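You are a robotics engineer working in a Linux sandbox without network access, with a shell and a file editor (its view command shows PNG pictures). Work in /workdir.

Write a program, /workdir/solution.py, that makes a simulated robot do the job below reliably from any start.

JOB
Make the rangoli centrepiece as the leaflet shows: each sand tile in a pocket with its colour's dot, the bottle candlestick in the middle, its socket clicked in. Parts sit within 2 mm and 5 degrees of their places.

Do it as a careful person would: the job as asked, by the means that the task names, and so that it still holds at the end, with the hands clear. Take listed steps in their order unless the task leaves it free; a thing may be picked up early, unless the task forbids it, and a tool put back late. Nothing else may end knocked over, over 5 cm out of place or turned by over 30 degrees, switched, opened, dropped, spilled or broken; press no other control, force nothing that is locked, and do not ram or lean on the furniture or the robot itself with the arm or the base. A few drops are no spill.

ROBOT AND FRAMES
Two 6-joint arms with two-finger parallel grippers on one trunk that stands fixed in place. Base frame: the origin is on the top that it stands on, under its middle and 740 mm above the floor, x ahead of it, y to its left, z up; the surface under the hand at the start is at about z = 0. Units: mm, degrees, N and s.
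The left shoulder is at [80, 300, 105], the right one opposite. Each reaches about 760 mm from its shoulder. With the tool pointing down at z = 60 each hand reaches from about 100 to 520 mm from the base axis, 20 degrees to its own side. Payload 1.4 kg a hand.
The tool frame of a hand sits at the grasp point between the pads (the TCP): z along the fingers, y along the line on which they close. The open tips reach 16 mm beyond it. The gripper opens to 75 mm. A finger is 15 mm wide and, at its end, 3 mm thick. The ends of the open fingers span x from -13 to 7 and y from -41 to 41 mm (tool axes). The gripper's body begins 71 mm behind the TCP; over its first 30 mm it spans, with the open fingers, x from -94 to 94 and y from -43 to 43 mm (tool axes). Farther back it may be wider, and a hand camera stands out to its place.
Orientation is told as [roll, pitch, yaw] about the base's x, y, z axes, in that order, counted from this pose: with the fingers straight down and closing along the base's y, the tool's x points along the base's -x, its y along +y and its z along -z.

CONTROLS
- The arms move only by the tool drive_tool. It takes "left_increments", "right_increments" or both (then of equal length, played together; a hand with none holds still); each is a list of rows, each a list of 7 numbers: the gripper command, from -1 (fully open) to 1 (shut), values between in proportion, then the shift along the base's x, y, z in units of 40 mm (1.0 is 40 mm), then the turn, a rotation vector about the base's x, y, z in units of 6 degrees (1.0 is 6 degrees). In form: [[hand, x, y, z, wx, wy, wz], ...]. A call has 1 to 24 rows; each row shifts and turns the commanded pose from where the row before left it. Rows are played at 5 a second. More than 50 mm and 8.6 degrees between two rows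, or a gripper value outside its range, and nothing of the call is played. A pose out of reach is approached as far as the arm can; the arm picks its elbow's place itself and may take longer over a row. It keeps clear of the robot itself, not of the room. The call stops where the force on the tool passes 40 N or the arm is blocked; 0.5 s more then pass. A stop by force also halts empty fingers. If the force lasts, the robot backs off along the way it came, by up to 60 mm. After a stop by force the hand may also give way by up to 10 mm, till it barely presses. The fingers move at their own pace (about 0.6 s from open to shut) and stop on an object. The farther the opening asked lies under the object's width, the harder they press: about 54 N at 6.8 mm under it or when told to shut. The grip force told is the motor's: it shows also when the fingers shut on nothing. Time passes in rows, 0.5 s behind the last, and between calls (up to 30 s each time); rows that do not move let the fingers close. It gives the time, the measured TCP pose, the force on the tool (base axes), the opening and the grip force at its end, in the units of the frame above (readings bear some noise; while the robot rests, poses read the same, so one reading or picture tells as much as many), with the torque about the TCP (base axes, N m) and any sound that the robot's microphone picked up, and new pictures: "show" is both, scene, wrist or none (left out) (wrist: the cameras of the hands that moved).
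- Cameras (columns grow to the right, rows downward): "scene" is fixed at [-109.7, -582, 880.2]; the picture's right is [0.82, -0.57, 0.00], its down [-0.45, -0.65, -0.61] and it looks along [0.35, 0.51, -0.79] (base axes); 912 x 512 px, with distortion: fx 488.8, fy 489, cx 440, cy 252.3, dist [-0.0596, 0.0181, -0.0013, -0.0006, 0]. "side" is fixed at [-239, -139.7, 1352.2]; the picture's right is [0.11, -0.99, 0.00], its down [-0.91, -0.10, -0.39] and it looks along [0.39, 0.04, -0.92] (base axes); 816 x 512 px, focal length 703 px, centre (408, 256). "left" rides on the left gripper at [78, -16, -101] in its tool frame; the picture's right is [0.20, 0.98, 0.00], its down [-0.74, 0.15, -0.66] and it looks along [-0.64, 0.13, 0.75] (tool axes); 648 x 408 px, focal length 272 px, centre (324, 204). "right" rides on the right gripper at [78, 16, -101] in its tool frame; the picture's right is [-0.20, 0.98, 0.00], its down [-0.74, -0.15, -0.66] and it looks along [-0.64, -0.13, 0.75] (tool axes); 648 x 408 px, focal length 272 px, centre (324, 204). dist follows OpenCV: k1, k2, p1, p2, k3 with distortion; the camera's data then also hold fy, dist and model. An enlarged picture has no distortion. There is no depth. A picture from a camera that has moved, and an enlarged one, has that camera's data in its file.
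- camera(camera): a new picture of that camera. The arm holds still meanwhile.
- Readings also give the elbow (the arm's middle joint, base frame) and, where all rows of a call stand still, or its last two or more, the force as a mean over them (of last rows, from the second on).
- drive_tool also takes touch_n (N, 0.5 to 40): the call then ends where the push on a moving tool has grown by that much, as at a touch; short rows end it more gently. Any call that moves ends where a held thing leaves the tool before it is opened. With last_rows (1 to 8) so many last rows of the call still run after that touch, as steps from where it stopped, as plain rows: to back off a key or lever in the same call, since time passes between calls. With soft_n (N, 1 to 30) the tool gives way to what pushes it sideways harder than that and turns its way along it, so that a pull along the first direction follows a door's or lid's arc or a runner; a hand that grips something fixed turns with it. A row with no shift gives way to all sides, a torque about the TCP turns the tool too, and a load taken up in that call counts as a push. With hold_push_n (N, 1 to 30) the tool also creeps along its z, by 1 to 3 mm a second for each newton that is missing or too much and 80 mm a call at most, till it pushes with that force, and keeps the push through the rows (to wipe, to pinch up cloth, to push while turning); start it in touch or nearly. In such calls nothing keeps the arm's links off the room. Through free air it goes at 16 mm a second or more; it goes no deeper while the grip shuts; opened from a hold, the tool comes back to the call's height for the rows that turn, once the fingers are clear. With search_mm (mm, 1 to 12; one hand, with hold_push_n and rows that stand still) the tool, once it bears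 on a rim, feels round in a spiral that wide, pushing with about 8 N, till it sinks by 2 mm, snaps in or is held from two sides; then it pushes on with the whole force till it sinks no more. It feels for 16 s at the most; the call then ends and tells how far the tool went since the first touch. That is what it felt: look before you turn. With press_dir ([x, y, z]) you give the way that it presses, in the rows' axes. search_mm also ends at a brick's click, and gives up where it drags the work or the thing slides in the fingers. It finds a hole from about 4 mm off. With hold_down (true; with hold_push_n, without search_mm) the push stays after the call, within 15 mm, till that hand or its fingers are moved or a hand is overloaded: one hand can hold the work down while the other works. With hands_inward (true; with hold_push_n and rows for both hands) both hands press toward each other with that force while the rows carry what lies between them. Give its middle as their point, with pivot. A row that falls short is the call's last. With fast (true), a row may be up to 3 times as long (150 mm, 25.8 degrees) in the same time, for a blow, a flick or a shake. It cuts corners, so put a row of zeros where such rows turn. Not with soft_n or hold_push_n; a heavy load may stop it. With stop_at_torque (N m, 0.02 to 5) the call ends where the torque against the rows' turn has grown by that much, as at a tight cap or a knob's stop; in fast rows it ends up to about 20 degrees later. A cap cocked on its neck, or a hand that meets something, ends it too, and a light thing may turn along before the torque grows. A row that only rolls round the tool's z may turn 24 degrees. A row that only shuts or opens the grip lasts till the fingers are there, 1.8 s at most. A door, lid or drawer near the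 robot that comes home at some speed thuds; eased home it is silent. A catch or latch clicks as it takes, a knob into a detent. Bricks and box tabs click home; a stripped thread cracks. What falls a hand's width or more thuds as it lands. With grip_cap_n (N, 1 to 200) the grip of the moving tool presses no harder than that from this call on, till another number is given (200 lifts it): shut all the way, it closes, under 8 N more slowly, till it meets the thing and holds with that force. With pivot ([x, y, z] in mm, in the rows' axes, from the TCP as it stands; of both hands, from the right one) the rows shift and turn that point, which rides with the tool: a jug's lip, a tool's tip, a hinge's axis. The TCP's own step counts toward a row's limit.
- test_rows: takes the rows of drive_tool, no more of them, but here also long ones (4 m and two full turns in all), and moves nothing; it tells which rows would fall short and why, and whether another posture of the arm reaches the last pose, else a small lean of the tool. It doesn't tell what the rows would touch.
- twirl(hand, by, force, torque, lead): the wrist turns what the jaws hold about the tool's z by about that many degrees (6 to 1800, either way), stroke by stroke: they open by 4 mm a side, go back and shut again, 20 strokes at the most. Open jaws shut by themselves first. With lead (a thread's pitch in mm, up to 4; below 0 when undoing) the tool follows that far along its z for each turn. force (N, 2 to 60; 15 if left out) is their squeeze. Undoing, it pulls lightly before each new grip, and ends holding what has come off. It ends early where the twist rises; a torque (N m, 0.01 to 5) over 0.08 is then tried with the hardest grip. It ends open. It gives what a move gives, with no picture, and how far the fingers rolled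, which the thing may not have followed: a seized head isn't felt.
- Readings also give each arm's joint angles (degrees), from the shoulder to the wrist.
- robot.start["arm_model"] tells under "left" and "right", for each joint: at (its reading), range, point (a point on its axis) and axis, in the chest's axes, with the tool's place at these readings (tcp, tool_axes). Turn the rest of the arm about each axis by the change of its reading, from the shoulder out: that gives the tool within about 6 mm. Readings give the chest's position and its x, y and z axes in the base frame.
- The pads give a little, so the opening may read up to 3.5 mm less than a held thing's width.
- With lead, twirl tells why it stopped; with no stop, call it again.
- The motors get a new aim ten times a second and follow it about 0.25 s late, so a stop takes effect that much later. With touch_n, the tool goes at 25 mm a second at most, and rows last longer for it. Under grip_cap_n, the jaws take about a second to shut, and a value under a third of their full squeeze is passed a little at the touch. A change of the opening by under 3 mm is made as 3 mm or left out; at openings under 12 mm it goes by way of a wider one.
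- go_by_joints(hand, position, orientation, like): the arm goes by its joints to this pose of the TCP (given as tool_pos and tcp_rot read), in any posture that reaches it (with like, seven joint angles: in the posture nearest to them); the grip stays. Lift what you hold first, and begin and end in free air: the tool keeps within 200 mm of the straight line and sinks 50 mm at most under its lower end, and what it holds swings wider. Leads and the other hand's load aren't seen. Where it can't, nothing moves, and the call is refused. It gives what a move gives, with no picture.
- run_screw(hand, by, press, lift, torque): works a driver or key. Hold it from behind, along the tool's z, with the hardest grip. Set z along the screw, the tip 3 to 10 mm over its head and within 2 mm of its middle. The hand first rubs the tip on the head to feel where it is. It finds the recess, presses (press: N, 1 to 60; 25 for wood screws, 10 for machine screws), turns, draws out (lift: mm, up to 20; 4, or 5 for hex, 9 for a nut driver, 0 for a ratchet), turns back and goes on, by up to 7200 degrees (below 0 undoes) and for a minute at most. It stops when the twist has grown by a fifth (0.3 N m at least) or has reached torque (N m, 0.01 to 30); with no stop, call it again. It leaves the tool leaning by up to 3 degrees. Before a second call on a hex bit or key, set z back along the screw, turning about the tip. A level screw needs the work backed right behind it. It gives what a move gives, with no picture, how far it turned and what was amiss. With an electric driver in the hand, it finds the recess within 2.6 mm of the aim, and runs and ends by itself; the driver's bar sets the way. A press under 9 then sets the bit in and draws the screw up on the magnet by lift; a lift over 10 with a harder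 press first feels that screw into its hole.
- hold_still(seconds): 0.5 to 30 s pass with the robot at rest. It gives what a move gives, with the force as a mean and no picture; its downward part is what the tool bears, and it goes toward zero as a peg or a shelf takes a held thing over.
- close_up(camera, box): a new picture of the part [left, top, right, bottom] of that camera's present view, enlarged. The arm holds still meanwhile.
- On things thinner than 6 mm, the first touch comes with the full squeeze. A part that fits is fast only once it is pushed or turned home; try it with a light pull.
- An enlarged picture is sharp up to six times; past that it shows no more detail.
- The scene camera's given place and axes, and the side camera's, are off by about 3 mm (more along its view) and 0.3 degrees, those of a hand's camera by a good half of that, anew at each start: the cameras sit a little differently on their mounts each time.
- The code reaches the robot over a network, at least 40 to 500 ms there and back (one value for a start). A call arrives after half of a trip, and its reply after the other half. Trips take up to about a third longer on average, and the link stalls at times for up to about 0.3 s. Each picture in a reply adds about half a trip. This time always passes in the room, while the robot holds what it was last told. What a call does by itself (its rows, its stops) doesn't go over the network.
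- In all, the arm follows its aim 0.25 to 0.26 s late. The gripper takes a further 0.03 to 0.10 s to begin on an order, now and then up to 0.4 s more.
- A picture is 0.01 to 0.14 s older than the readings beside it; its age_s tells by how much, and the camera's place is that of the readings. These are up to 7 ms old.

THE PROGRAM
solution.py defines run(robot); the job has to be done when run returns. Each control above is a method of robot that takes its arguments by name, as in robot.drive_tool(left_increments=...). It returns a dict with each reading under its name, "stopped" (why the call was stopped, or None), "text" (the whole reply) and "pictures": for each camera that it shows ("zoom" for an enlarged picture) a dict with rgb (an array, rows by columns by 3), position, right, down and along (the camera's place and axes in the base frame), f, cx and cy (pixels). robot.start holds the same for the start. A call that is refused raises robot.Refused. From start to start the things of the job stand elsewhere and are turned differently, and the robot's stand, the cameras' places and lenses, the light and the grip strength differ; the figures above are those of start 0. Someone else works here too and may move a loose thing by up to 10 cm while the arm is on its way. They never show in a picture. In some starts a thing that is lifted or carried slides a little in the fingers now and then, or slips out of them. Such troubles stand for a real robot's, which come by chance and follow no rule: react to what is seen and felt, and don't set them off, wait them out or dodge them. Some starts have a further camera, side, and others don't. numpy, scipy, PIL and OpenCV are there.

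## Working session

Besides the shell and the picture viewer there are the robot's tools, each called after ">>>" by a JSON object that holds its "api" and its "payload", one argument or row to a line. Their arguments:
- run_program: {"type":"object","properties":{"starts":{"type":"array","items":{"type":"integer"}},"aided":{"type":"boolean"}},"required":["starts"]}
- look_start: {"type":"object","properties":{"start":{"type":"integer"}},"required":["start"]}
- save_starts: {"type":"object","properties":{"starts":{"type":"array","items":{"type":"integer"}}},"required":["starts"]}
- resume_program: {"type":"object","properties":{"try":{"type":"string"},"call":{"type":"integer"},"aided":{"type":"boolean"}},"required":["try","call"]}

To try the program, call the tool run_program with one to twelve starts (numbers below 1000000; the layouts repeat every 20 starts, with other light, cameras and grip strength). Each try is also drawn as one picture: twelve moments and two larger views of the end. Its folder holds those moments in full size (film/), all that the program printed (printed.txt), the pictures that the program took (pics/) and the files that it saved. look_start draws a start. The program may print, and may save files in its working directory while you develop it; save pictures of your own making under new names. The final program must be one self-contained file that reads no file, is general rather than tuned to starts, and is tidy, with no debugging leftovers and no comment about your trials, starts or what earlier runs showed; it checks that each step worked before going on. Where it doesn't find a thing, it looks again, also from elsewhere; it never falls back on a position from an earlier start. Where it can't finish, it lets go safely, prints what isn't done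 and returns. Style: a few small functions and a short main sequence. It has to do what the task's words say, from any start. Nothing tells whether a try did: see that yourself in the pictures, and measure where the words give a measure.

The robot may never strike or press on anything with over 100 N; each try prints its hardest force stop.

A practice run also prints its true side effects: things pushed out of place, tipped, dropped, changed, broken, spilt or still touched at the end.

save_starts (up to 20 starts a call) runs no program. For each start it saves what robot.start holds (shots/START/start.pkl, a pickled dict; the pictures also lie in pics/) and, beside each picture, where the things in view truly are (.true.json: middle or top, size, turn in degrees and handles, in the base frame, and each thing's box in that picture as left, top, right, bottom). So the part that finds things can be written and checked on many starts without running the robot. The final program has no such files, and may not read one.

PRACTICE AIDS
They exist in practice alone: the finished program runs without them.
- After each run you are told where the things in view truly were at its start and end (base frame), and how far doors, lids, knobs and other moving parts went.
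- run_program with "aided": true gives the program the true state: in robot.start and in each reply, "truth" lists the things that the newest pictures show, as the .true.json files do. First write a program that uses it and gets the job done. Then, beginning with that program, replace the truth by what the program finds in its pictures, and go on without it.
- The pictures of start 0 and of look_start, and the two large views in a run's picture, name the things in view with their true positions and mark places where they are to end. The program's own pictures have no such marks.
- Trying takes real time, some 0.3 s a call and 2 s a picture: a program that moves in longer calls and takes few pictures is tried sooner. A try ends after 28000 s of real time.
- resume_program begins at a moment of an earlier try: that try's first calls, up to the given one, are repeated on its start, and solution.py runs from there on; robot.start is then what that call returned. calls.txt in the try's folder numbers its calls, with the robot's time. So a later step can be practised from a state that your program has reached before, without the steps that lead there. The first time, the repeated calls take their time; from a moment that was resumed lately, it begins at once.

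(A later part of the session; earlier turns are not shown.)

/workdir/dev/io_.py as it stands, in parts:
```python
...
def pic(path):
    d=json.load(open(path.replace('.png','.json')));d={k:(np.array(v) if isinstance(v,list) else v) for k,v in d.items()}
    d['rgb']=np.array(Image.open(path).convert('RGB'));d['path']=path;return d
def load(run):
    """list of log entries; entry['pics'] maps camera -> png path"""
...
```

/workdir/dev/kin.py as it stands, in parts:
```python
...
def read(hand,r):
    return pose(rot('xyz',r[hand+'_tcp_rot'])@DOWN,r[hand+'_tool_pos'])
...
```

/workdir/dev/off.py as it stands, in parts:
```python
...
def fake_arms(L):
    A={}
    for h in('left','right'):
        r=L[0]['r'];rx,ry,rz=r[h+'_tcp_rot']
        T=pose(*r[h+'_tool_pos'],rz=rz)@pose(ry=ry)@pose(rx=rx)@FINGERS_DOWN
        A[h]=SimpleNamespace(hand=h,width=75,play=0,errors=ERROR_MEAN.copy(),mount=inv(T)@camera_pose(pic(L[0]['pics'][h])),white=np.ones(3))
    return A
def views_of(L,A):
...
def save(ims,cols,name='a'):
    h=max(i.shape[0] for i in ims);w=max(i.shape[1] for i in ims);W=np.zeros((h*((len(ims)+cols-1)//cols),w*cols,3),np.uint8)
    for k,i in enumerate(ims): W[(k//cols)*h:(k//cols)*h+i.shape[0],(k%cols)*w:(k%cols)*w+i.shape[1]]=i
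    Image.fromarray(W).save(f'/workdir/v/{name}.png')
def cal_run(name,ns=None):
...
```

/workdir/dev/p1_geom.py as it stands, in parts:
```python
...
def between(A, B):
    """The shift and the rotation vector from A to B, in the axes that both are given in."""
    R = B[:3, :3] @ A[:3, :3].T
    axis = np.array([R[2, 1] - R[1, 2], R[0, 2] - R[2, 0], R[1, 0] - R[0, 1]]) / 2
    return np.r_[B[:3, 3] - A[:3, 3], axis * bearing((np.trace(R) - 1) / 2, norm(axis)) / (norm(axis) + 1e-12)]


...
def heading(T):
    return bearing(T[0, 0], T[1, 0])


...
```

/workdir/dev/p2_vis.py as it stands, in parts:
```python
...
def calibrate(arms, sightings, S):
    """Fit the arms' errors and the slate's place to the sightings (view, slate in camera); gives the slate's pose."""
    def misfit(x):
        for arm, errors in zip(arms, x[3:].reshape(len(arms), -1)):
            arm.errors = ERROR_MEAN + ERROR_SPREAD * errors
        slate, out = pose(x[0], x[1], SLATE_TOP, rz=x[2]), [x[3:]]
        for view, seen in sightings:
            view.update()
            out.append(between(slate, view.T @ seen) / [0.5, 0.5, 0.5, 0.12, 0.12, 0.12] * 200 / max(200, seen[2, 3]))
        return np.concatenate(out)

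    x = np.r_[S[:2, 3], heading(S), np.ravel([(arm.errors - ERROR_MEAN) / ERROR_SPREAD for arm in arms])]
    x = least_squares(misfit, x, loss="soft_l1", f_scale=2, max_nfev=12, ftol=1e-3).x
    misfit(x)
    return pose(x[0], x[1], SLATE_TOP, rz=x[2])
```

```bash
cd /workdir && cat dev/off.py && cat dev/t1.py && cat dev/kin.py && cat dev/io_.py && cat solution.py
```

```text
"""offline helpers"""
import os,glob,json,numpy as np
os.environ['OMP_NUM_THREADS']='1'
from io_ import load,pic
from PIL import Image
np.set_printoptions(precision=2,suppress=True,linewidth=200)
_src=''.join(open(f).read() for f in sorted(glob.glob('/workdir/dev/p[0-9]_*.py')))
open('/workdir/dev/main.py','w').write(_src)
from main import *
import main
def fake_arms(L):
    A={}
    for h in('left','right'):
        r=L[0]['r'];rx,ry,rz=r[h+'_tcp_rot']
        T=pose(*r[h+'_tool_pos'],rz=rz)@pose(ry=ry)@pose(rx=rx)@FINGERS_DOWN
        A[h]=SimpleNamespace(hand=h,width=75,play=0,errors=ERROR_MEAN.copy(),mount=inv(T)@camera_pose(pic(L[0]['pics'][h])),white=np.ones(3))
    return A
def views_of(L,A):
    V={}
    for e in L[1:]:
        for h in A:
            if h+'_width' in e['r']: A[h].width=e['r'][h+'_width']
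        for c,f in e['pics'].items():
            h=e['kw'].get('camera') if c=='zoom' else c
            if h in A: V[e['n']]=View(A[h],pic(f))
    return V
def truth(s):
    seen={}
    for f in glob.glob(f'/workdir/shots/{s%20}/pics/*.true.json'):
        for t in json.load(open(f))['things']: seen[(t['name'],tuple(t['centre']))]=t
    return list(seen.values())
def save(ims,cols,name='a'):
    h=max(i.shape[0] for i in ims);w=max(i.shape[1] for i in ims);W=np.zeros((h*((len(ims)+cols-1)//cols),w*cols,3),np.uint8)
    for k,i in enumerate(ims): W[(k//cols)*h:(k//cols)*h+i.shape[0],(k%cols)*w:(k%cols)*w+i.shape[1]]=i
    Image.fromarray(W).save(f'/workdir/v/{name}.png')
def cal_run(name,ns=None):
    L=load(name);A=fake_arms(L);V=views_of(L,A);S=None;sg=[]
    for n,v in V.items():
        if v.f>300 or (ns and n not in ns): continue
        s=see_slate([v],S)
        if s is not None:
            S=s if S is None else S;sg.append((v,inv(v.T)@s))
    S=calibrate(list(A.values()),sg,S)
    for v in V.values(): v.update()
    return L,A,V,S,sg
from off import *
import time
for s in (1,2,4,7,8,12,13,17):
    t=time.time();L,A,V,S,sg=cal_run(f'007_start{s}')
    tr=[t for t in truth(s) if 'slate' in t['name']][0]
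    print(s,[v.arm.hand[0] for v,_ in sg],S[:2,3],heading(S),tr['centre'],(tr['yaw']+90)%60,'res',np.abs([between(S,v.T@x) for v,x in sg]).max(0),round(time.time()-t,1))
    for a in A.values(): print('   ',a.errors[:11])
import numpy as np, json
from scipy.spatial.transform import Rotation as Ro
SIDE={'left':-1,'right':1}
L1,L2,L3,BEND=264.05,252.25,74.0,13.77
TCP=np.array([44.0,0,166.3])
LO=np.array([-145,-86,4,-87,-86,-116.]);HI=np.array([145,116,173,87,86,116.])
DOWN=np.diag([-1.,1,-1])
def rot(ax,deg): return Ro.from_euler(ax,deg,degrees=True).as_matrix()
def pose(R,p):
    T=np.eye(4);T[:3,:3]=R;T[:3,3]=p;return T
def fk(hand,q):
    a,b,c,d,e,g=q
    u=lambda t:np.array([np.sin(np.radians(t)),0,np.cos(np.radians(t))])
    Rz=rot('z',a)
    W=np.array([60,-300*SIDE[hand],105])+Rz@(np.array([20,0,0])+L1*u(b)+L2*u(b+c-BEND)+L3*u(b+c+d))
    R=Rz@rot('y',b+c+d)@rot('x',e)@rot('z',g)
    return pose(R,W+R@TCP)
def ik(hand,T):
    R=T[:3,:3];W=T[:3,3]-R@TCP-np.array([60,-300*SIDE[hand],105])
    a=np.degrees(np.arctan2(W[1],W[0]))
    th,e,g=Ro.from_matrix(rot('z',-a)@R).as_euler('YXZ',degrees=True);th%=360
    x=np.hypot(W[0],W[1])-20-L3*np.sin(np.radians(th));z=W[2]-L3*np.cos(np.radians(th))
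    k=(x*x+z*z-L1*L1-L2*L2)/(2*L1*L2)
    if abs(k)>1: return None
    el=np.arccos(k);b=np.degrees(np.arctan2(x,z)-np.arctan2(L2*np.sin(el),L1+L2*np.cos(el)))
    c=np.degrees(el)+BEND
    return np.array([a,b,c,th-b-c,e,g])
def margin(q): return -99 if q is None else min((q-LO).min(),(HI-q).min())
def joints(hand,r):
    j=r[hand+'_joint angles'];s=SIDE[hand]
    return np.array([s*j[0],j[1],j[3],j[4],s*(j[5]-90),s*j[6]])
def read(hand,r):
    return pose(rot('xyz',r[hand+'_tcp_rot'])@DOWN,r[hand+'_tool_pos'])
def tp(x,y,z,yaw=0,pitch=0,roll=0):
    return pose(rot('z',yaw)@rot('y',-pitch)@rot('x',roll)@DOWN,[x,y,z])
def diff(A,B):
    return np.r_[B[:3,3]-A[:3,3],np.degrees(Ro.from_matrix(B[:3,:3]@A[:3,:3].T).as_rotvec())]
class Rec:
    def __init__(s,robot):
        s.r=robot;s.n=0;s.start=robot.start;s.Refused=robot.Refused;s.f=open('log.jsonl','w');s.put('start',{},robot.start)
    def put(s,name,kw,r):
        d={k:v for k,v in r.items() if k not in('pictures',)}
        d['cams']=list(r.get('pictures',{}) or {})
        s.f.write(json.dumps({'n':s.n,'call':name,'kw':kw,'r':d},default=lambda o:o.tolist())+'\n');s.f.flush()
    def __getattr__(s,name):
        def f(**kw):
            r=getattr(s.r,name)(**kw);s.n+=1;s.put(name,kw,r);return r
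        return f
class Arm:
    def __init__(s,robot,hand):
        s.robot=robot;s.hand=hand;s.r=robot.start;s.cmd=read(hand,s.r);s.grip=-1
    @property
    def T(s): return read(s.hand,s.r)
    @property
    def q(s): return joints(s.hand,s.r)
    def play(s,poses,still=0,**kw):
        rows=[]
        for P in poses:
            d=diff(s.cmd,P);rows.append([s.grip,*(d[:3]/40),*(d[3:]/6)]);s.cmd=P
        rows+=[[s.grip,0,0,0,0,0,0]]*still
        for i in range(0,len(rows),24):
            k=dict(kw)
            if i+24<len(rows): k.pop('show',None)
            s.r=s.robot.drive_tool(**{s.hand+'_increments':[[float(x) for x in r] for r in rows[i:i+24]]},**k)
        return s.r
    def goq(s,q,**kw):
        q0=ik(s.hand,s.cmd);q=np.array(q,float)
        n=1
        while True:
            P=[fk(s.hand,q0+(q-q0)*t) for t in np.linspace(0,1,n+1)]
            D=np.array([diff(a,b) for a,b in zip(P,P[1:])])
            if np.linalg.norm(D[:,:3],axis=1).max()<35 and np.linalg.norm(D[:,3:],axis=1).max()<8: break
            n+=1
        return s.play(P[1:],**kw)
    def go(s,T,**kw):
        q=ik(s.hand,T);assert margin(q)>-1,q
        return s.goq(q,**kw)
    def line(s,T,step=30,**kw):
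        d=diff(s.cmd,T);n=int(max(np.linalg.norm(d[:3])/step,np.linalg.norm(d[3:])/8))+1
        A=s.cmd
        return s.play([pose(Ro.from_rotvec(np.radians(d[3:])*t).as_matrix()@A[:3,:3],A[:3,3]+d[:3]*t) for t in np.linspace(0,1,n+1)[1:]],**kw)
import json,glob,os,re,numpy as np
from PIL import Image
def pic(path):
    d=json.load(open(path.replace('.png','.json')));d={k:(np.array(v) if isinstance(v,list) else v) for k,v in d.items()}
    d['rgb']=np.array(Image.open(path).convert('RGB'));d['path']=path;return d
def load(run):
    """list of log entries; entry['pics'] maps camera -> png path"""
    run=glob.glob(f'/workdir/runs/{run}*')[0]
    L=[json.loads(l) for l in open(run+'/log.jsonl')]
    nums=sorted({int(os.path.basename(f).split('_')[0]) for f in glob.glob(run+'/pics/*.png')})
    k=0
    for e in L:
        e['pics']={}
        if e['r'].get('cams') and k<len(nums):
            for c in e['r']['cams']: e['pics'][c]=f'{run}/pics/{nums[k]:03d}_{c}.png'
            k+=1
    return L
def proj(p,X):
    D=(np.asarray(X,float)-p['position'])@np.array([p['right'],p['down'],p['along']]).T
    x,y=D[...,0]/D[...,2],D[...,1]/D[...,2]
    if 'dist' in p:
        k1,k2,p1,p2,k3=p['dist'];r=x*x+y*y;g=1+r*(k1+r*(k2+r*k3))
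        x,y=x*g+2*p1*x*y+p2*(r+2*x*x),y*g+p1*(r+2*y*y)+2*p2*x*y
    return np.stack([x*p['f']+p['cx'],y*p.get('fy',p['f'])+p['cy']],-1)
def back(p,uv,z):
    uv=np.asarray(uv,float)
    d=p['along']+((uv[...,0]-p['cx'])/p['f'])[...,None]*p['right']+((uv[...,1]-p['cy'])/p['f'])[...,None]*p['down']
    return p['position']+d*((z-p['position'][2])/d[...,2])[...,None]
import sys,os,time
sys.path.insert(0,'/workdir/dev')
import numpy as np
from kin import *
from io_ import proj
def run(robot):
    t0=time.time()
    robot=Rec(robot)
    L,R=Arm(robot,'left'),Arm(robot,'right')
    for A in (L,R):
        q=A.q;q[1]=-15;A.goq(q)
        A.goq([0,-55,115,80,0,0])
    sc=robot.camera(camera='scene')['pictures']['scene']
    for y in (-450,-60,330):
        uv=proj(sc,[[x,y+d,z] for x in (110,570) for d in (-220,220) for z in (0,30)])
        robot.close_up(camera='scene',box=[float(v) for v in (*np.maximum(uv.min(0),0),*np.minimum(uv.max(0),[912,512]))])
    for A in (L,R):
        s=SIDE[A.hand]
        for a,b,c in [(-35,-25,100),(-25,0,75),(10,0,75),(10,-25,100),(50,-25,100),(45,0,75)]:
            A.goq([a*s,b,c,85,0,0],still=1,show='wrist')
        A.goq([0,-55,115,80,0,0])
    print(time.time()-t0,time.strftime('%X'))
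```

View /workdir/start0/pics/000_scene.png

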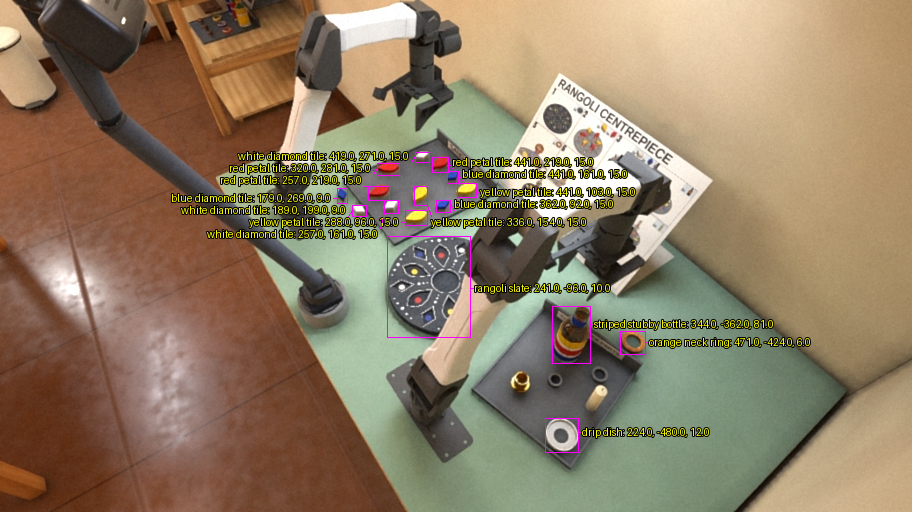

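```bash
cd /workdir && ls v runs && cat summ.py && python3 summ.py 2>&1 | cut -c1-400 | head -70; cat shots/0/pics/000_scene.true.json | head -c 1500
```

```text
runs:
002_start0
003_start0
004_start0
005_start0
006_start0
007_start1
007_start12
007_start13
007_start17
007_start2
007_start4
007_start7
007_start8

v:
a.png
b.png
scenes0.png
scenes12.png
scenes16.png
scenes4.png
scenes8.png
import json,glob,os,pickle
for s in range(20):
    if not os.path.exists(f'shots/{s}'): continue
    seen={}
    for f in glob.glob(f'shots/{s}/pics/*.true.json'):
        for t in json.load(open(f))['things']:
            seen[(t['name'],tuple(t['centre']))]=t
    d=pickle.load(open(f'shots/{s}/start.pkl','rb'))
    print('==',s,list(d['pictures']),d['pictures']['scene']['position'],d['pictures']['scene']['f'],d['pictures']['scene']['rgb'].shape,d['left_tool_pos'],d['right_tool_pos'], d['arm_model']['left']['point'][0], d['pictures']['left']['f'])
    for k in sorted(seen):
        t=seen[k]; print('  ',t['name'],t['centre'],t['size'],t['yaw'],t['tilt'],t['foot_top_z'])
== 0 ['scene', 'right', 'left', 'side'] [-109.7 -582.   880.2] 488.8 (512, 912, 3) [398.9, 298.1, 131.8] [398.3, -297.9, 131.0] [60.0, 300.0, -40.9] 271.5
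   blue diamond tile [179.0, 269.0, 9.0] [40.0, 24.0, 18.0] -105.0 0 [0.0, 18.0]
   blue diamond tile [362.0, 92.0, 15.0] [40.0, 24.0, 18.0] 179.0 0 [6.0, 24.0]
   blue diamond tile [441.0, 161.0, 15.0] [40.0, 24.0, 18.0] 6.0 0 [6.0, 24.0]
   drip dish [224.0, -480.0, 12.0] [56.0, 56.0, 11.0] 138.0 0 [6.0, 17.0]
   orange neck ring [471.0, -424.0, 6.0] [46.0, 46.0, 12.0] -1.0 0 [0.0, 12.0]
   rangoli slate [241.0, -96.0, 10.0] [248.0, 248.0, 20.0] 93.0 0 [0.0, 20.0]
   red petal tile [257.0, 219.0, 15.0] [56.0, 30.0, 18.0] -8.0 0 [6.0, 24.0]
   red petal tile [320.0, 281.0, 15.0] [56.0, 30.0, 18.0] -29.0 0 [6.0, 24.0]
   red petal tile [441.0, 219.0, 15.0] [56.0, 30.0, 18.0] 9.0 0 [6.0, 24.0]
   striped stubby bottle [344.0, -362.0, 81.0] [54.0, 54.0, 150.0] -106.0 0 [6.0, 156.0]
   white diamond tile [189.0, 199.0, 9.0] [40.0, 24.0, 18.0] 113.0 0 [0.0, 18.0]
   white diamond tile [257.0, 161.0, 15.0] [40.0, 24.0, 18.0] 3.0 0 [6.0, 24.0]
   white diamond tile [419.0, 271.0, 15.0] [40.0, 24.0, 18.0] -8.0 0 [6.0, 24.0]
   yellow petal tile [288.0, 96.0, 15.0] [56.0, 30.0, 18.0] -10.0 0 [6.0, 24.0]
   yellow petal tile [336.0, 154.0, 15.0] [56.0, 30.0, 18.0] 28.0 0 [6.0, 24.0]
   yellow petal tile [441.0, 103.0, 15.0] [56.0, 30.0, 18.0] -8.0 0 [6.0, 24.0]
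== 1 ['scene', 'right', 'left', 'side'] [-102.8 1587.  1485.1] 671.5 (512, 912, 3) [397.6, 298.0, 131.3] [399.1, -298.2, 130.5] [60.0, 300.0, -40.9] 271.5
   blue diamond tile [339.0, 78.0, 15.0] [40.0, 24.0, 18.0] -173.0 0 [6.0, 24.0]
   blue diamond tile [349.0, 219.0, 15.0] [40.0, 24.0, 18.0] 6.0 0 [6.0, 24.0]
   blue diamond tile [470.0, 7.0, 9.0] [40.0, 24.0, 18.0] 100.0 0 [0.0, 18.0]
   drip dish [230.0, -464.0, 12.0] [56.0, 56.0, 11.0] -165.0 0 [6.0, 17.0]
   orange neck ring [266.0, -357.0, 12.0] [46.0, 46.0, 12.0] 23.0 0 [6.0, 18.0]
   rangoli slate [244.0, -106.0, 10.0] [248.0, 248.0, 20.0] 88.0 0 [0.0, 20.0]
   red petal tile [180.0, 122.0, 9.0] [56.0, 30.0, 18.0] -98.0 0 [0.0, 18.0]
   red petal tile [349.0, 277.0, 15.0] [56.0, 30.0, 18.0] 9.0 0 [6.0, 24.0]
   red petal tile [441.0, 219.0, 15.0] [56.0, 30.0, 18.0] 9.0 0 [6.0, 24.0]
   striped stubby bottle [497.0, -390.0, 75.0] [54.0, 54.0, 150.0] -123.0 0 [0.0, 150.0]
   white diamond tile [194.0, 193.0, 9.0] [40.0, 24.0, 18.0] 60.0 0 [0.0, 18.0]
   white diamond tile [257.0, 277.0, 15.0] [40.0, 24.0, 18.0] 6.0 0 [6.0, 24.0]
   white diamond tile [441.0, 277.0, 15.0] [40.0, 24.0, 18.0] -4.0 0 [6.0, 24.0]
   yellow petal tile [266.0, 115.0, 15.0] [56.0, 30.0, 18.0] 127.0 0 [6.0, 24.0]
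   yellow petal tile [349.0, 161.0, 15.0] [56.0, 30.0, 18.0] 172.0 0 [6.0, 24.0]
   yellow petal tile [412.0, 92.0, 15.0] [56.0, 30.0, 18.0] -124.0 0 [6.0, 24.0]
== 2 ['scene', 'right', 'left', 'side'] [-390.6  971.  1310.1] 671.5 (512, 912, 3) [398.2, 297.9, 131.2] [397.5, -297.5, 131.2] [60.0, 300.0, -40.9] 271.5
   blue diamond tile [194.0, 65.0, 9.0] [40.0, 24.0, 18.0] 86.0 0 [0.0, 18.0]
   blue diamond tile [356.0, 262.0, 15.0] [40.0, 24.0, 18.0] 6.0 0 [6.0, 24.0]
   blue diamond tile [448.0, 203.0, 15.0] [40.0, 24.0, 18.0] 6.0 0 [6.0, 24.0]
   drip dish [304.0, -401.0, 12.0] [56.0, 56.0, 11.0] -90.0 0 [6.0, 17.0]
   orange neck ring [324.0, -277.0, 12.0] [46.0, 46.0, 12.0] -21.0 0 [6.0, 18.0]
   rangoli slate [369.0, -57.0, 10.0] [248.0, 248.0, 20.0] 85.0 0 [0.0, 20.0]
   red petal tile [264.0, 263.0, 15.0] [56.0, 30.0, 18.0] -8.0 0 [6.0, 24.0]
   red petal tile [357.0, 320.0, 15.0] [56.0, 30.0, 18.0] 9.0 0 [6.0, 24.0]
   red petal tile [448.0, 261.0, 15.0] [56.0, 30.0, 18.0] 9.0 0 [6.0, 24.0]
   striped stubby bottle [425.0, -291.0, 81.0] [54.0, 54.0, 150.0] -90.0 0 [6.0, 156.0]
   white diamond tile [201.0, 177.0, 9.0] [40.0, 24.0, 18.0] 119.0 0 [0.0, 18.0]
   white diamond tile [265.0, 321.0, 15.0] [40.0, 24.0, 18.0] 6.0 0 [6.0, 24.0]
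   white diamond tile [449.0, 319.0, 15.0] [40.0, 24.0, 18.0] -4.0 0 [6.0, 24.0]
   yellow petal tile [264.0, 147.0, 15.0] [56.0, 30.0, 18.0] 176.0 0 [6.0, 24.0]
   yellow petal tile [356.0, 204.0, 15.0] [56.0, 30.0, 18.0] 172.0 0 [6.0, 24.0]
   yellow petal tile [448.0, 145.0, 15.0] [56.0, 30.0, 18.0] -8.0 0 [6.0, 24.0]
== 4 ['scene', 'right', 'left', 'side'] [ 592.4 -551.4  924.4] 460.7 (512, 912, 3) [398.8, 297.7, 131.1] [398.0, -298.2, 131.0] [60.0, 300.0, -40.9] 271.5
   blue diamond tile [349.0, 220.0, 15.0] [40.0, 24.0, 18.0] 10.0 0 [6.0, 24.0]
   blue diamond tile [357.0, 104.0, 15.0] [40.0, 24.0, 18.0] 7.0 0 [6.0, 24.0]
   blue diamond tile [515.0, 279.0, 9.0] [40.0, 24.0, 18.0] 58.0 0 [0.0, 18.0]
   drip dish [335.0, -439.0, 12.0] [56.0, 56.0, 11.0] 38.0 0 [6.0, 17.0]
   orange neck ring [371.0, -342.0, 12.0] [46.0, 46.0, 12.0] 1.0 0 [6.0, 18.0]
   rangoli slate [269.0, -104.0, 10.0] [248.0, 248.0, 20.0] -86.0 0 [0.0, 20.0]
   red petal tile [257.0, 214.0, 15.0] [56.0, 30.0, 18.0] -4.0 0 [6.0, 24.0]
   red petal tile [345.0, 278.0, 15.0] [56.0, 30.0, 18.0] 13.0 0 [6.0, 24.0]
   red petal tile [441.0, 226.0, 15.0] [56.0, 30.0, 18.0] 13.0 0 [6.0, 24.0]
   striped stubby bottle [498.0, -389.0, 75.0] [54.0, 54.0, 150.0] 41.0 0 [0.0, 150.0]
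   white diamond tile [253.0, 272.0, 15.0] [40.0, 24.0, 18.0] 10.0 0 [6.0, 24.0]
   white diamond tile [261.0, 156.0, 15.0] [40.0, 24.0, 18.0] 7.0 0 [6.0, 24.0]
   white diamond tile [437.0, 284.0, 15.0] [40.0, 24.0, 18.0] 0.0 0 [6.0, 24.0]
   yellow petal tile [265.0, 98.0, 15.0] [56.0, 30.0, 18.0] 180.0 0 [6.0, 24.0]
   yellow petal tile [353.0, 162.0, 15.0] [56.0, 30.0, 18.0] 176.0 0 [6.0, 24.0]
   yellow petal tile [448.0, 110.0, 15.0] [56.0, 30.0, 18.0] -4.0 0 [6.0, 24.0]
== 5 ['scene', 'right', 'left', 'side'] [ 388.1 1182.4 1291.7] 671.5 (512, 912, 3) [398.5, 297.9, 128.6] [398.2, -298.4, 130.8] [60.0, 300.0, -40.9] 271.5
   blue diamond tile [349.0, 153.0, 15.0] [40.0, 24.0, 18.0] 3.0 0 [6.0, 24.0]
{"time_s": 0.0, "things": [{"name": "rangoli slate", "centre": [241.0, -96.0, 10.0], "size": [248.0, 248.0, 20.0], "yaw": 93.0, "tilt": 0, "foot_top_z": [0.0, 20.0], "box": [387, 236, 470, 337]}, {"name": "red petal tile", "centre": [257.0, 219.0, 15.0], "size": [56.0, 30.0, 18.0], "yaw": -8.0, "tilt": 0, "foot_top_z": [6.0, 24.0], "box": [368, 186, 389, 200]}, {"name": "yellow petal tile", "centre": [336.0, 154.0, 15.0], "size": [56.0, 30.0, 18.0], "yaw": 28.0, "tilt": 0, "foot_top_z": [6.0, 24.0], "box": [414, 186, 427, 205]}, {"name": "red petal tile", "centre": [441.0, 219.0, 15.0], "size": [56.0, 30.0, 18.0], "yaw": 9.0, "tilt": 0, "foot_top_z": [6.0, 24.0], "box": [432, 157, 448, 172]}, {"name": "yellow petal tile", "centre": [288.0, 96.0, 15.0], "size": [56.0, 30.0, 18.0], "yaw": -10.0, "tilt": 0, "foot_top_z": [6.0, 24.0], "box": [405, 210, 427, 225]}, {"name": "red petal tile", "centre": [320.0, 281.0, 15.0], "size": [56.0, 30.0, 18.0], "yaw": -29.0, "tilt": 0, "foot_top_z": [6.0, 24.0], "box": [377, 163, 399, 175]}, {"name": "yellow petal tile", "centre": [441.0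, 103.0, 15.0], "size": [56.0, 30.0, 18.0], "yaw": -8.0, "tilt": 0, "foot_top_z": [6.0, 24.0], "box": [457, 183, 476, 197]}, {"name": "blue diamond tile", "centre": [362.0, 92.0, 15.0], "size": [40.0, 24.0, 18.0], "yaw": 179.0, "tilt": 0, "foot_top_z": [6.0, 24.0], "box": [436, 200, 450, 212]}, {"name": "white diamond tile", "centre": [189.0, 199.0, 9.0], "size": [40.0, 24.0, 18.0], "yaw": 113.0, "tilt": 0, "
```

```bash
cd /workdir/dev && python3 - <<'E'
import re
s=open('p2_vis.py').read()
s=s.replace('''    x = least_squares(misfit, x, loss="soft_l1", f_scale=2, max_nfev=12, ftol=1e-3).x
''','''    x = least_squares(misfit, x, max_nfev=8, ftol=1e-2, method="trf", x_scale="jac").x
    x = least_squares(misfit, x, loss="soft_l1", f_scale=2, max_nfev=8, ftol=1e-2, x_scale="jac").x
''')
open('p2_vis.py','w').write(s)
E
time python3 t1.py
```

```text
1 ['l', 'l', 'r', 'r', 'r'] [ 242.97 -108.63] 57.071426270563954 [244.0, -106.0, 10.0] 58.0 res [0.28 0.21 0.45 0.04 0.06 0.13] 1.7
    [-0.76 -1.97 -3.19 -0.03 -0.09 -0.95 -0.75  0.21 -2.19  0.97 -1.02]
    [ 0.76  1.97 -1.28 -0.09 -0.97 -0.34 -0.03  0.6   0.04  0.78 -3.16]
2 ['l', 'r', 'r', 'r'] [372.28 -52.32] -4.02711325709489 [369.0, -57.0, 10.0] 55.0 res [0.16 0.25 0.24 0.09 0.14 0.08] 1.6
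    [-0.08  0.73 -1.44  0.25 -0.35 -1.16 -0.33  0.1  -0.61 -1.54  2.36]
    [ 0.08 -0.73 -1.27 -0.05 -1.16  1.02  0.07 -0.5  -1.7  -0.79 -0.7 ]
4 ['l', 'r', 'r', 'r'] [267.09 -97.42] 4.995781332591891 [269.0, -104.0, 10.0] 4.0 res [0.33 0.07 0.22 0.04 0.04 0.15] 1.7
    [-0.01  2.29 -0.23 -0.23  0.08 -0.69 -0.44  0.77  1.2   0.11  2.12]
    [ 0.01 -2.29 -0.5  -0.25 -0.84  0.67  0.03  0.18 -1.4  -2.48  0.19]
7 ['r', 'r', 'r'] [ 335.81 -223.29] 1.0095549547879588 [322.0, -228.0, 10.0] 1.0 res [0.2  0.21 0.16 0.04 0.04 0.01] 1.8
    [ 0.  0.  0. -0. -0.  0.  0.  0.  0. -0. -0.]
    [-0.   -0.    0.41 -0.28 -0.34 -0.   -0.4  -0.53 -3.21 -1.24  1.43]
8 ['r', 'r'] [ 265.29 -216.73] 56.69895826139675 [275.0, -218.0, 10.0] 57.0 res [0.02 0.05 0.04 0.02 0.03 0.01] 1.8
    [-0. -0. -0. -0.  0.  0.  0. -0.  0. -0.  0.]
    [-0.    0.    1.39  0.08 -0.83 -0.    0.    0.45  1.93  0.27  0.5 ]
12 ['l', 'r', 'r', 'r'] [ 268.18 -105.03] -0.5539151387993224 [275.0, -105.0, 10.0] 0.0 res [0.19 0.12 0.3  0.06 0.05 0.17] 1.8
    [-1.24 -0.83 -0.91  0.53 -0.75 -1.92 -0.47 -0.29 -0.78 -2.02  1.39]
    [ 1.24  0.83 -0.41  0.17 -1.49 -0.34  0.97  1.23  0.71 -0.42 -2.41]
13 ['l', 'l', 'r', 'r', 'r'] [296.99 -69.88] 4.489957380034394 [300.0, -73.0, 10.0] 3.0 res [0.33 0.5  0.08 0.03 0.06 0.08] 2.1
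    [ 1.68  0.58  0.62  0.39 -0.53  1.06 -0.09  0.85  1.82  1.58 -1.99]
    [-1.68 -0.58 -0.51  0.12 -1.1   1.94 -0.   -0.39 -1.27  1.57 -1.49]
17 ['l', 'l', 'l', 'r'] [235.36  88.09] 56.59191645358708 [231.0, 91.0, 10.0] 57.0 res [0.35 0.15 0.62 0.04 0.1  0.23] 1.6
    [-1.05  0.29 -1.5  -0.06 -1.06 -0.72  0.43 -0.15 -2.4   0.66 -1.85]
    [ 1.05 -0.29  2.18  0.08  0.09 -1.09  0.18 -0.21  0.95  0.44  0.22]
real	0m14.666s
user	0m14.576s
sys	0m0.120s
```

```bash
cd /workdir/dev && python3 - <<'E'
from off import *
L=load('006_start0')
for e in L:
    print(e['n'],e['call'],{k:v for k,v in e['kw'].items() if 'incr' not in k},[os.path.basename(p) for p in e['pics'].values()], e['r'].get('right_tool_pos'),e['r'].get('right_tcp_rot'))
ims=[pic(list(L[n]['pics'].values())[0])['rgb'] for n in (16,17,21,23,24,34)]
print([i.shape for i in ims])
save(ims,3)
E
```

```text
0 start {} ['000_scene.png', '000_right.png', '000_left.png', '000_side.png'] [398.3, -297.9, 131.0] [0.1, -0.2, -0.1]
1 drive_tool {} [] [398.3, -297.8, 131.0] [0.1, -0.2, 0.0]
2 drive_tool {} [] [307.8, -299.1, 329.6] [0.4, -39.9, -0.4]
3 drive_tool {} [] [307.8, -299.1, 329.8] [0.4, -39.9, -0.4]
4 drive_tool {} [] [401.2, -560.8, 330.3] [121.9, -3.2, -127.0]
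5 drive_tool {'show': 'wrist'} ['007_right.png'] [401.2, -560.8, 330.2] [121.9, -3.1, -127.0]
6 close_up {'camera': 'side', 'box': [583.7219009567491, 126.16292617980844, 787.7219009567491, 254.16292617980844]} ['008_zoom.png'] None None
7 drive_tool {'show': 'wrist'} ['009_right.png'] [401.4, -560.6, 330.4] [121.9, -3.1, -127.0]
8 close_up {'camera': 'side', 'box': [583.7219009567491, 126.16292617980844, 787.7219009567491, 254.16292617980844]} ['010_zoom.png'] None None
9 drive_tool {'show': 'wrist'} ['011_right.png'] [399.9, -558.9, 331.5] [-174.5, -57.9, 138.7]
10 close_up {'camera': 'side', 'box': [583.7219009567491, 126.16292617980844, 787.7219009567491, 254.16292617980844]} ['013_zoom.png'] None None
11 drive_tool {'show': 'wrist'} ['014_right.png'] [399.5, -559.2, 330.6] [-174.6, -57.9, 138.7]
12 close_up {'camera': 'side', 'box': [583.7219009567491, 126.16292617980844, 787.7219009567491, 254.16292617980844]} ['015_zoom.png'] None None
13 drive_tool {} [] [296.9, -258.1, 223.5] [0.0, -40.0, 10.1]
14 drive_tool {'show': 'wrist'} ['018_right.png'] [220.4, -299.8, 95.2] [0.1, -0.2, -59.7]
15 drive_tool {'show': 'wrist'} ['019_right.png'] [199.5, -287.8, 70.3] [0.0, -19.7, -59.5]
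16 close_up {'camera': 'right', 'box': [241.81260651652457, 158.96646057157918, 403.81260651652457, 260.9664605715792]} ['021_zoom.png'] None None
17 close_up {'camera': 'right', 'box': [205.91596906333058, 186.07966850834947, 367.9159690633306, 288.07966850834947]} ['022_zoom.png'] None None
18 close_up {'camera': 'right', 'box': [267.89917040995937, 214.3235280002371, 429.89917040995937, 316.3235280002371]} ['023_zoom.png'] None None
19 drive_tool {'show': 'wrist'} ['024_right.png'] [171.5, -329.7, 70.9] [-0.3, -15.2, -50.0]
20 close_up {'camera': 'right', 'box': [277.48106212546645, 151.37659836373987, 439.48106212546645, 253.37659836373987]} ['025_zoom.png'] None None
21 close_up {'camera': 'right', 'box': [277.2595921624001, 222.57834640698775, 439.2595921624001, 324.57834640698775]} ['026_zoom.png'] None None
22 drive_tool {'show': 'wrist'} ['027_right.png'] [249.6, -181.0, 152.0] [-0.2, -24.7, -59.9]
23 close_up {'camera': 'right', 'box': [266.6933846253279, 200.105615290829, 428.6933846253279, 302.105615290829]} ['029_zoom.png'] None None
24 close_up {'camera': 'right', 'box': [259.4017363902324, 140.25376244699046, 421.4017363902324, 242.25376244699046]} ['030_zoom.png'] None None
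25 drive_tool {} [] [296.4, -256.9, 222.3] [0.0, -39.9, 9.8]
26 drive_tool {} [] [189.6, -409.3, 249.3] [-0.2, -45.1, -40.1]
27 drive_tool {} [] [189.6, -409.3, 249.4] [-0.2, -45.1, -40.1]
28 drive_tool {'show': 'wrist'} ['036_left.png'] [189.6, -409.3, 249.5] [-0.2, -45.1, -40.1]
29 close_up {'camera': 'left', 'box': [190.80885128825736, 299.9835293369307, 352.80885128825736, 401.9835293369307]} ['037_zoom.png'] None None
30 close_up {'camera': 'left', 'box': [227.82154797588458, 306.0, 389.8215479758846, 408.0]} ['038_zoom.png'] None None
31 close_up {'camera': 'left', 'box': [275.8269040540415, 306.0, 437.8269040540415, 408.0]} ['039_zoom.png'] None None
32 drive_tool {'show': 'wrist'} ['040_left.png'] [189.5, -409.3, 249.5] [-0.2, -45.1, -40.1]
33 close_up {'camera': 'left', 'box': [155.06523918054444, 242.62409816006016, 317.06523918054444, 344.62409816006016]} ['041_zoom.png'] None None
34 close_up {'camera': 'left', 'box': [189.42208523909386, 281.7681786044774, 351.42208523909386, 383.7681786044774]} ['042_zoom.png'] None None
35 close_up {'camera': 'left', 'box': [240.77714889050003, 297.188532534322, 402.77714889050003, 399.188532534322]} ['043_zoom.png'] None None
36 drive_tool {'show': 'wrist'} ['045_left.png'] [189.5, -409.3, 249.5] [-0.2, -45.1, -40.1]
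37 close_up {'camera': 'left', 'box': [102.29261654697655, 135.95127023905863, 264.29261654697655, 237.95127023905863]} ['046_zoom.png'] None None
38 close_up {'camera': 'left', 'box': [124.48314264999499, 185.01519945574904, 286.483142649995, 287.01519945574904]} ['047_zoom.png'] None None
39 close_up {'camera': 'left', 'box': [179.6556111332635, 197.46471799631473, 341.6556111332635, 299.46471799631473]} ['048_zoom.png'] None None
[(408, 648, 3), (408, 648, 3), (408, 648, 3), (408, 648, 3), (408, 648, 3), (408, 648, 3)]
```

View /workdir/v/a.png

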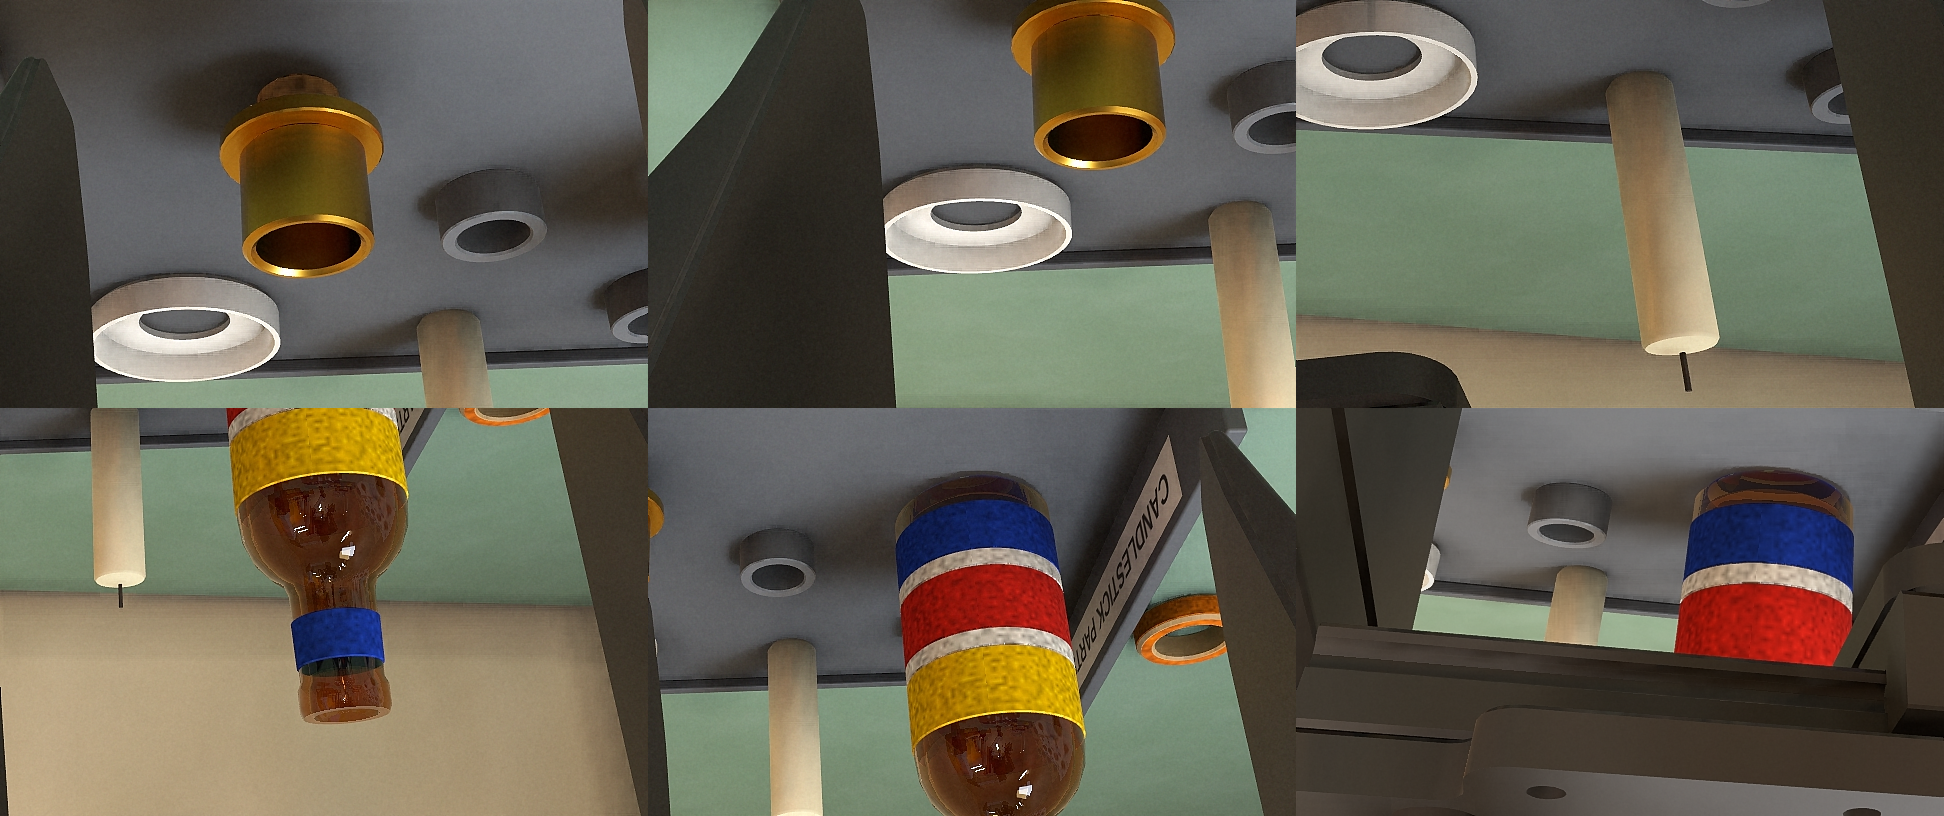

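```bash
cd /workdir/dev && cat > m7.py <<'E'
from off import *
import pickle
L,A,V,S,sg=cal_run('005_start0')
print(len(sg),S[:2,3],heading(S),np.abs([between(S,v.T@x) for v,x in sg]).max(0),np.std([between(S,v.T@x) for v,x in sg],0))
for a in A.values(): print(a.errors)
pickle.dump(({h:a.errors for h,a in A.items()},S),open('cal005b.pkl','wb'))
E
time python3 m7.py
python3 - <<'E'
import sys;sys.path.insert(0,'/workdir/dev')
from off import *
import pickle
E,S=pickle.load(open('/workdir/dev/cal005b.pkl','rb'))
L=load('006_start0');A=fake_arms(L)
for h in A:A[h].errors=E[h]
V=views_of(L,A)
ims=[cv2.resize(V[n].rgb,None,fx=1.5,fy=1.5) for n in (16,20,17,21)]
save(ims,2)
for n in (16,17,18,20,21,23,24): print(n,V[n].T[:3,3],V[n].f)
E
```

```text
71 [236.57 -96.  ] 3.652586439091584 [1.44 0.98 0.55 0.17 0.13 0.18] [0.65 0.42 0.21 0.05 0.05 0.11]
[ 0.58  1.54 -4.41  0.09 -0.99  0.64  0.35 -0.31  2.08  1.05 -2.85  0.41  0.48  0.93  2.26 -0.92 -1.69 -3.25 -0.17 -0.02 -0.02  0.11]
[-0.58 -1.54 -0.69 -0.02 -0.59  0.09 -0.23 -0.11  0.14 -1.39 -0.17  0.43  0.82  1.24  1.98 -0.06  1.04 -0.75  0.05 -0.06 -0.05  0.11]
16 [ 154.25 -187.02  141.74] 1086.1
17 [ 154.25 -187.02  141.74] 1086.1
18 [ 154.25 -187.02  141.74] 1086.1
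20 [ 115.25 -241.08  149.5 ] 1086.1
21 [ 115.25 -241.08  149.5 ] 1086.1
23 [201.41 -75.23 213.62] 1086.1
24 [201.41 -75.23 213.62] 1086.1
real	0m14.942s
user	0m14.719s
sys	0m0.231s
```

View /workdir/v/a.png

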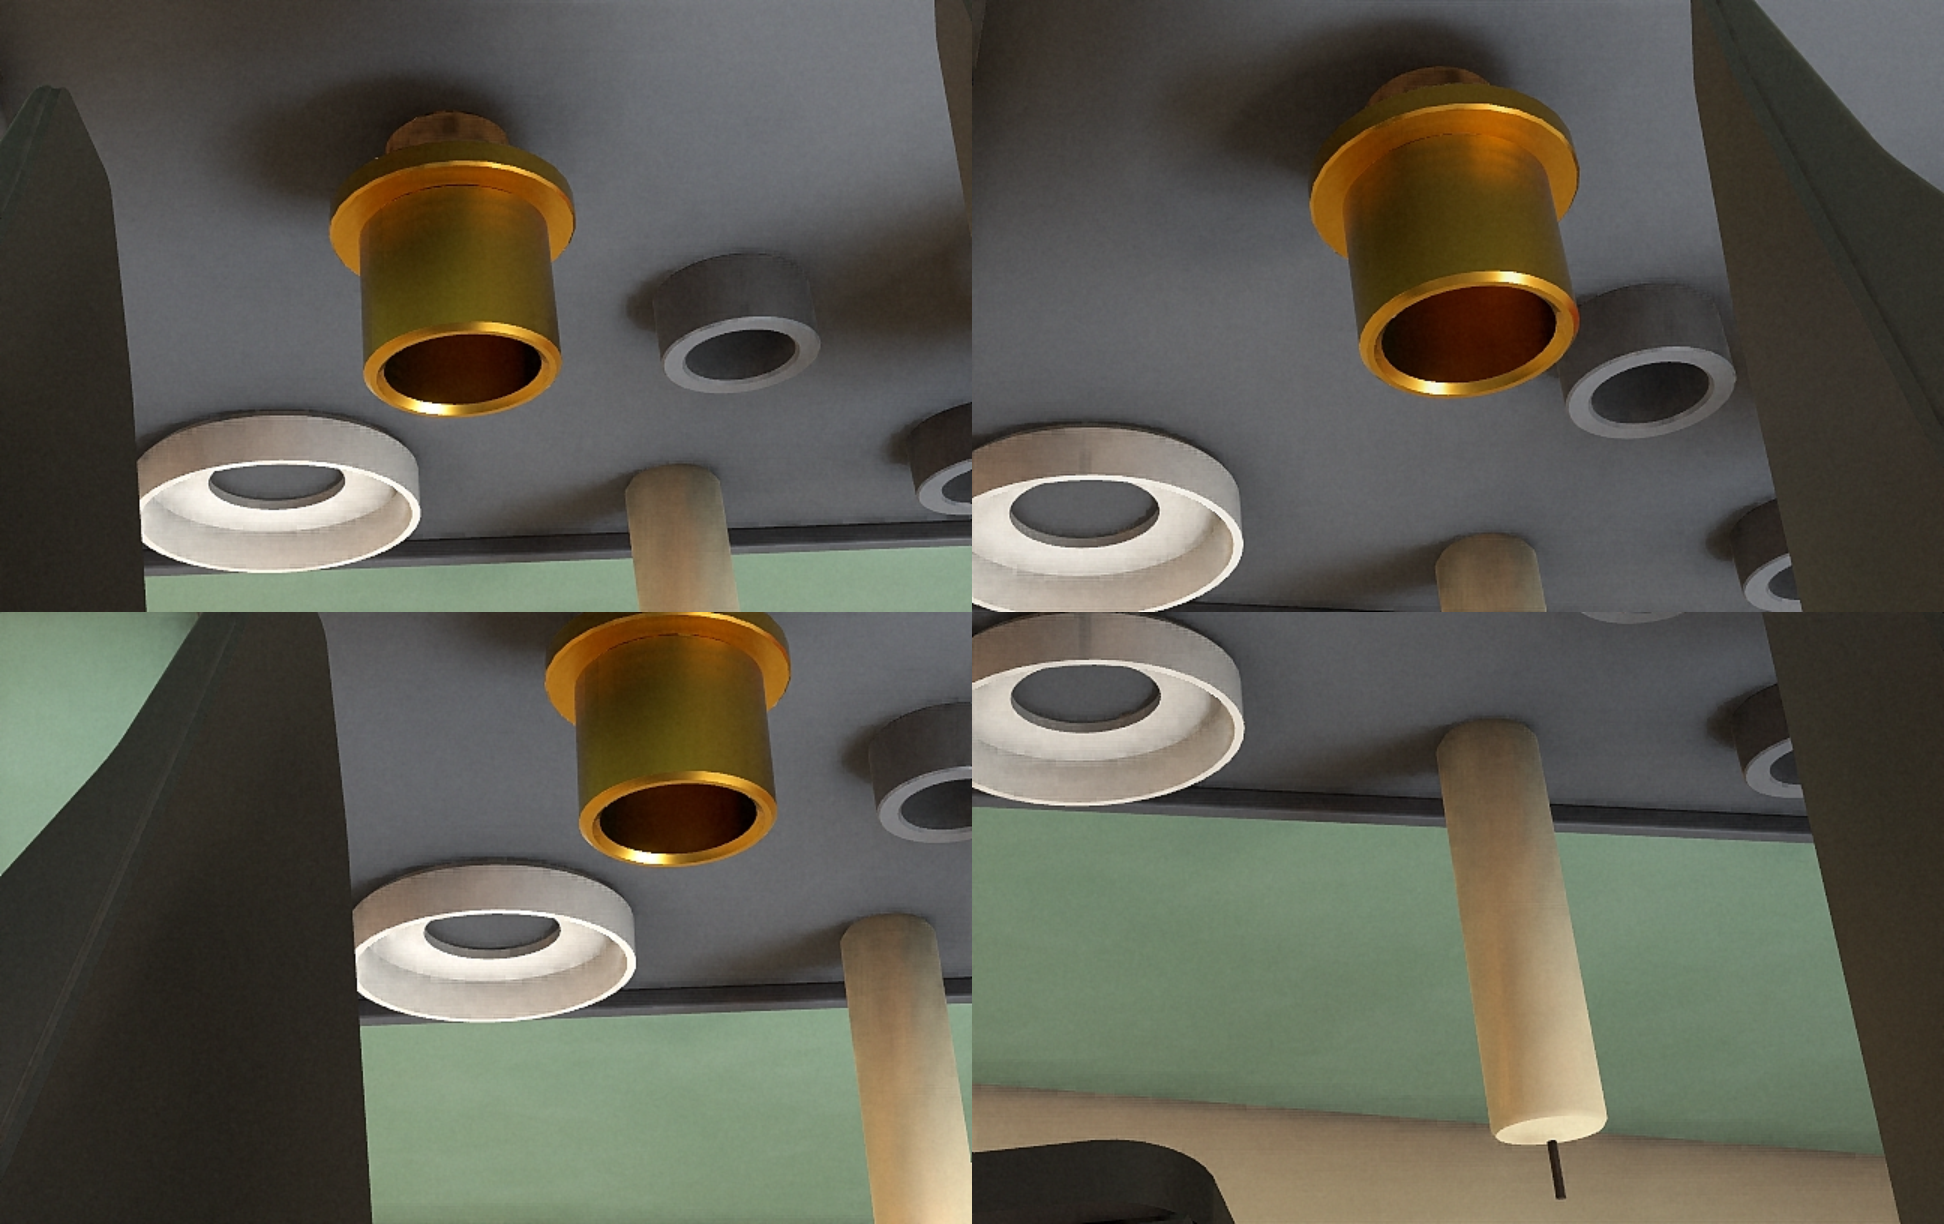

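```bash
cd /workdir/dev && python3 - <<'E'
from off import *
ims=[]
for s in (7,12,17):
    L=load(f'007_start{s}');A=fake_arms(L);V=views_of(L,A)
    k=list(V)
    ims+=[V[k[i]].rgb for i in (1,2,8)]
save(ims,3)
E
```

```text
(no output)
```

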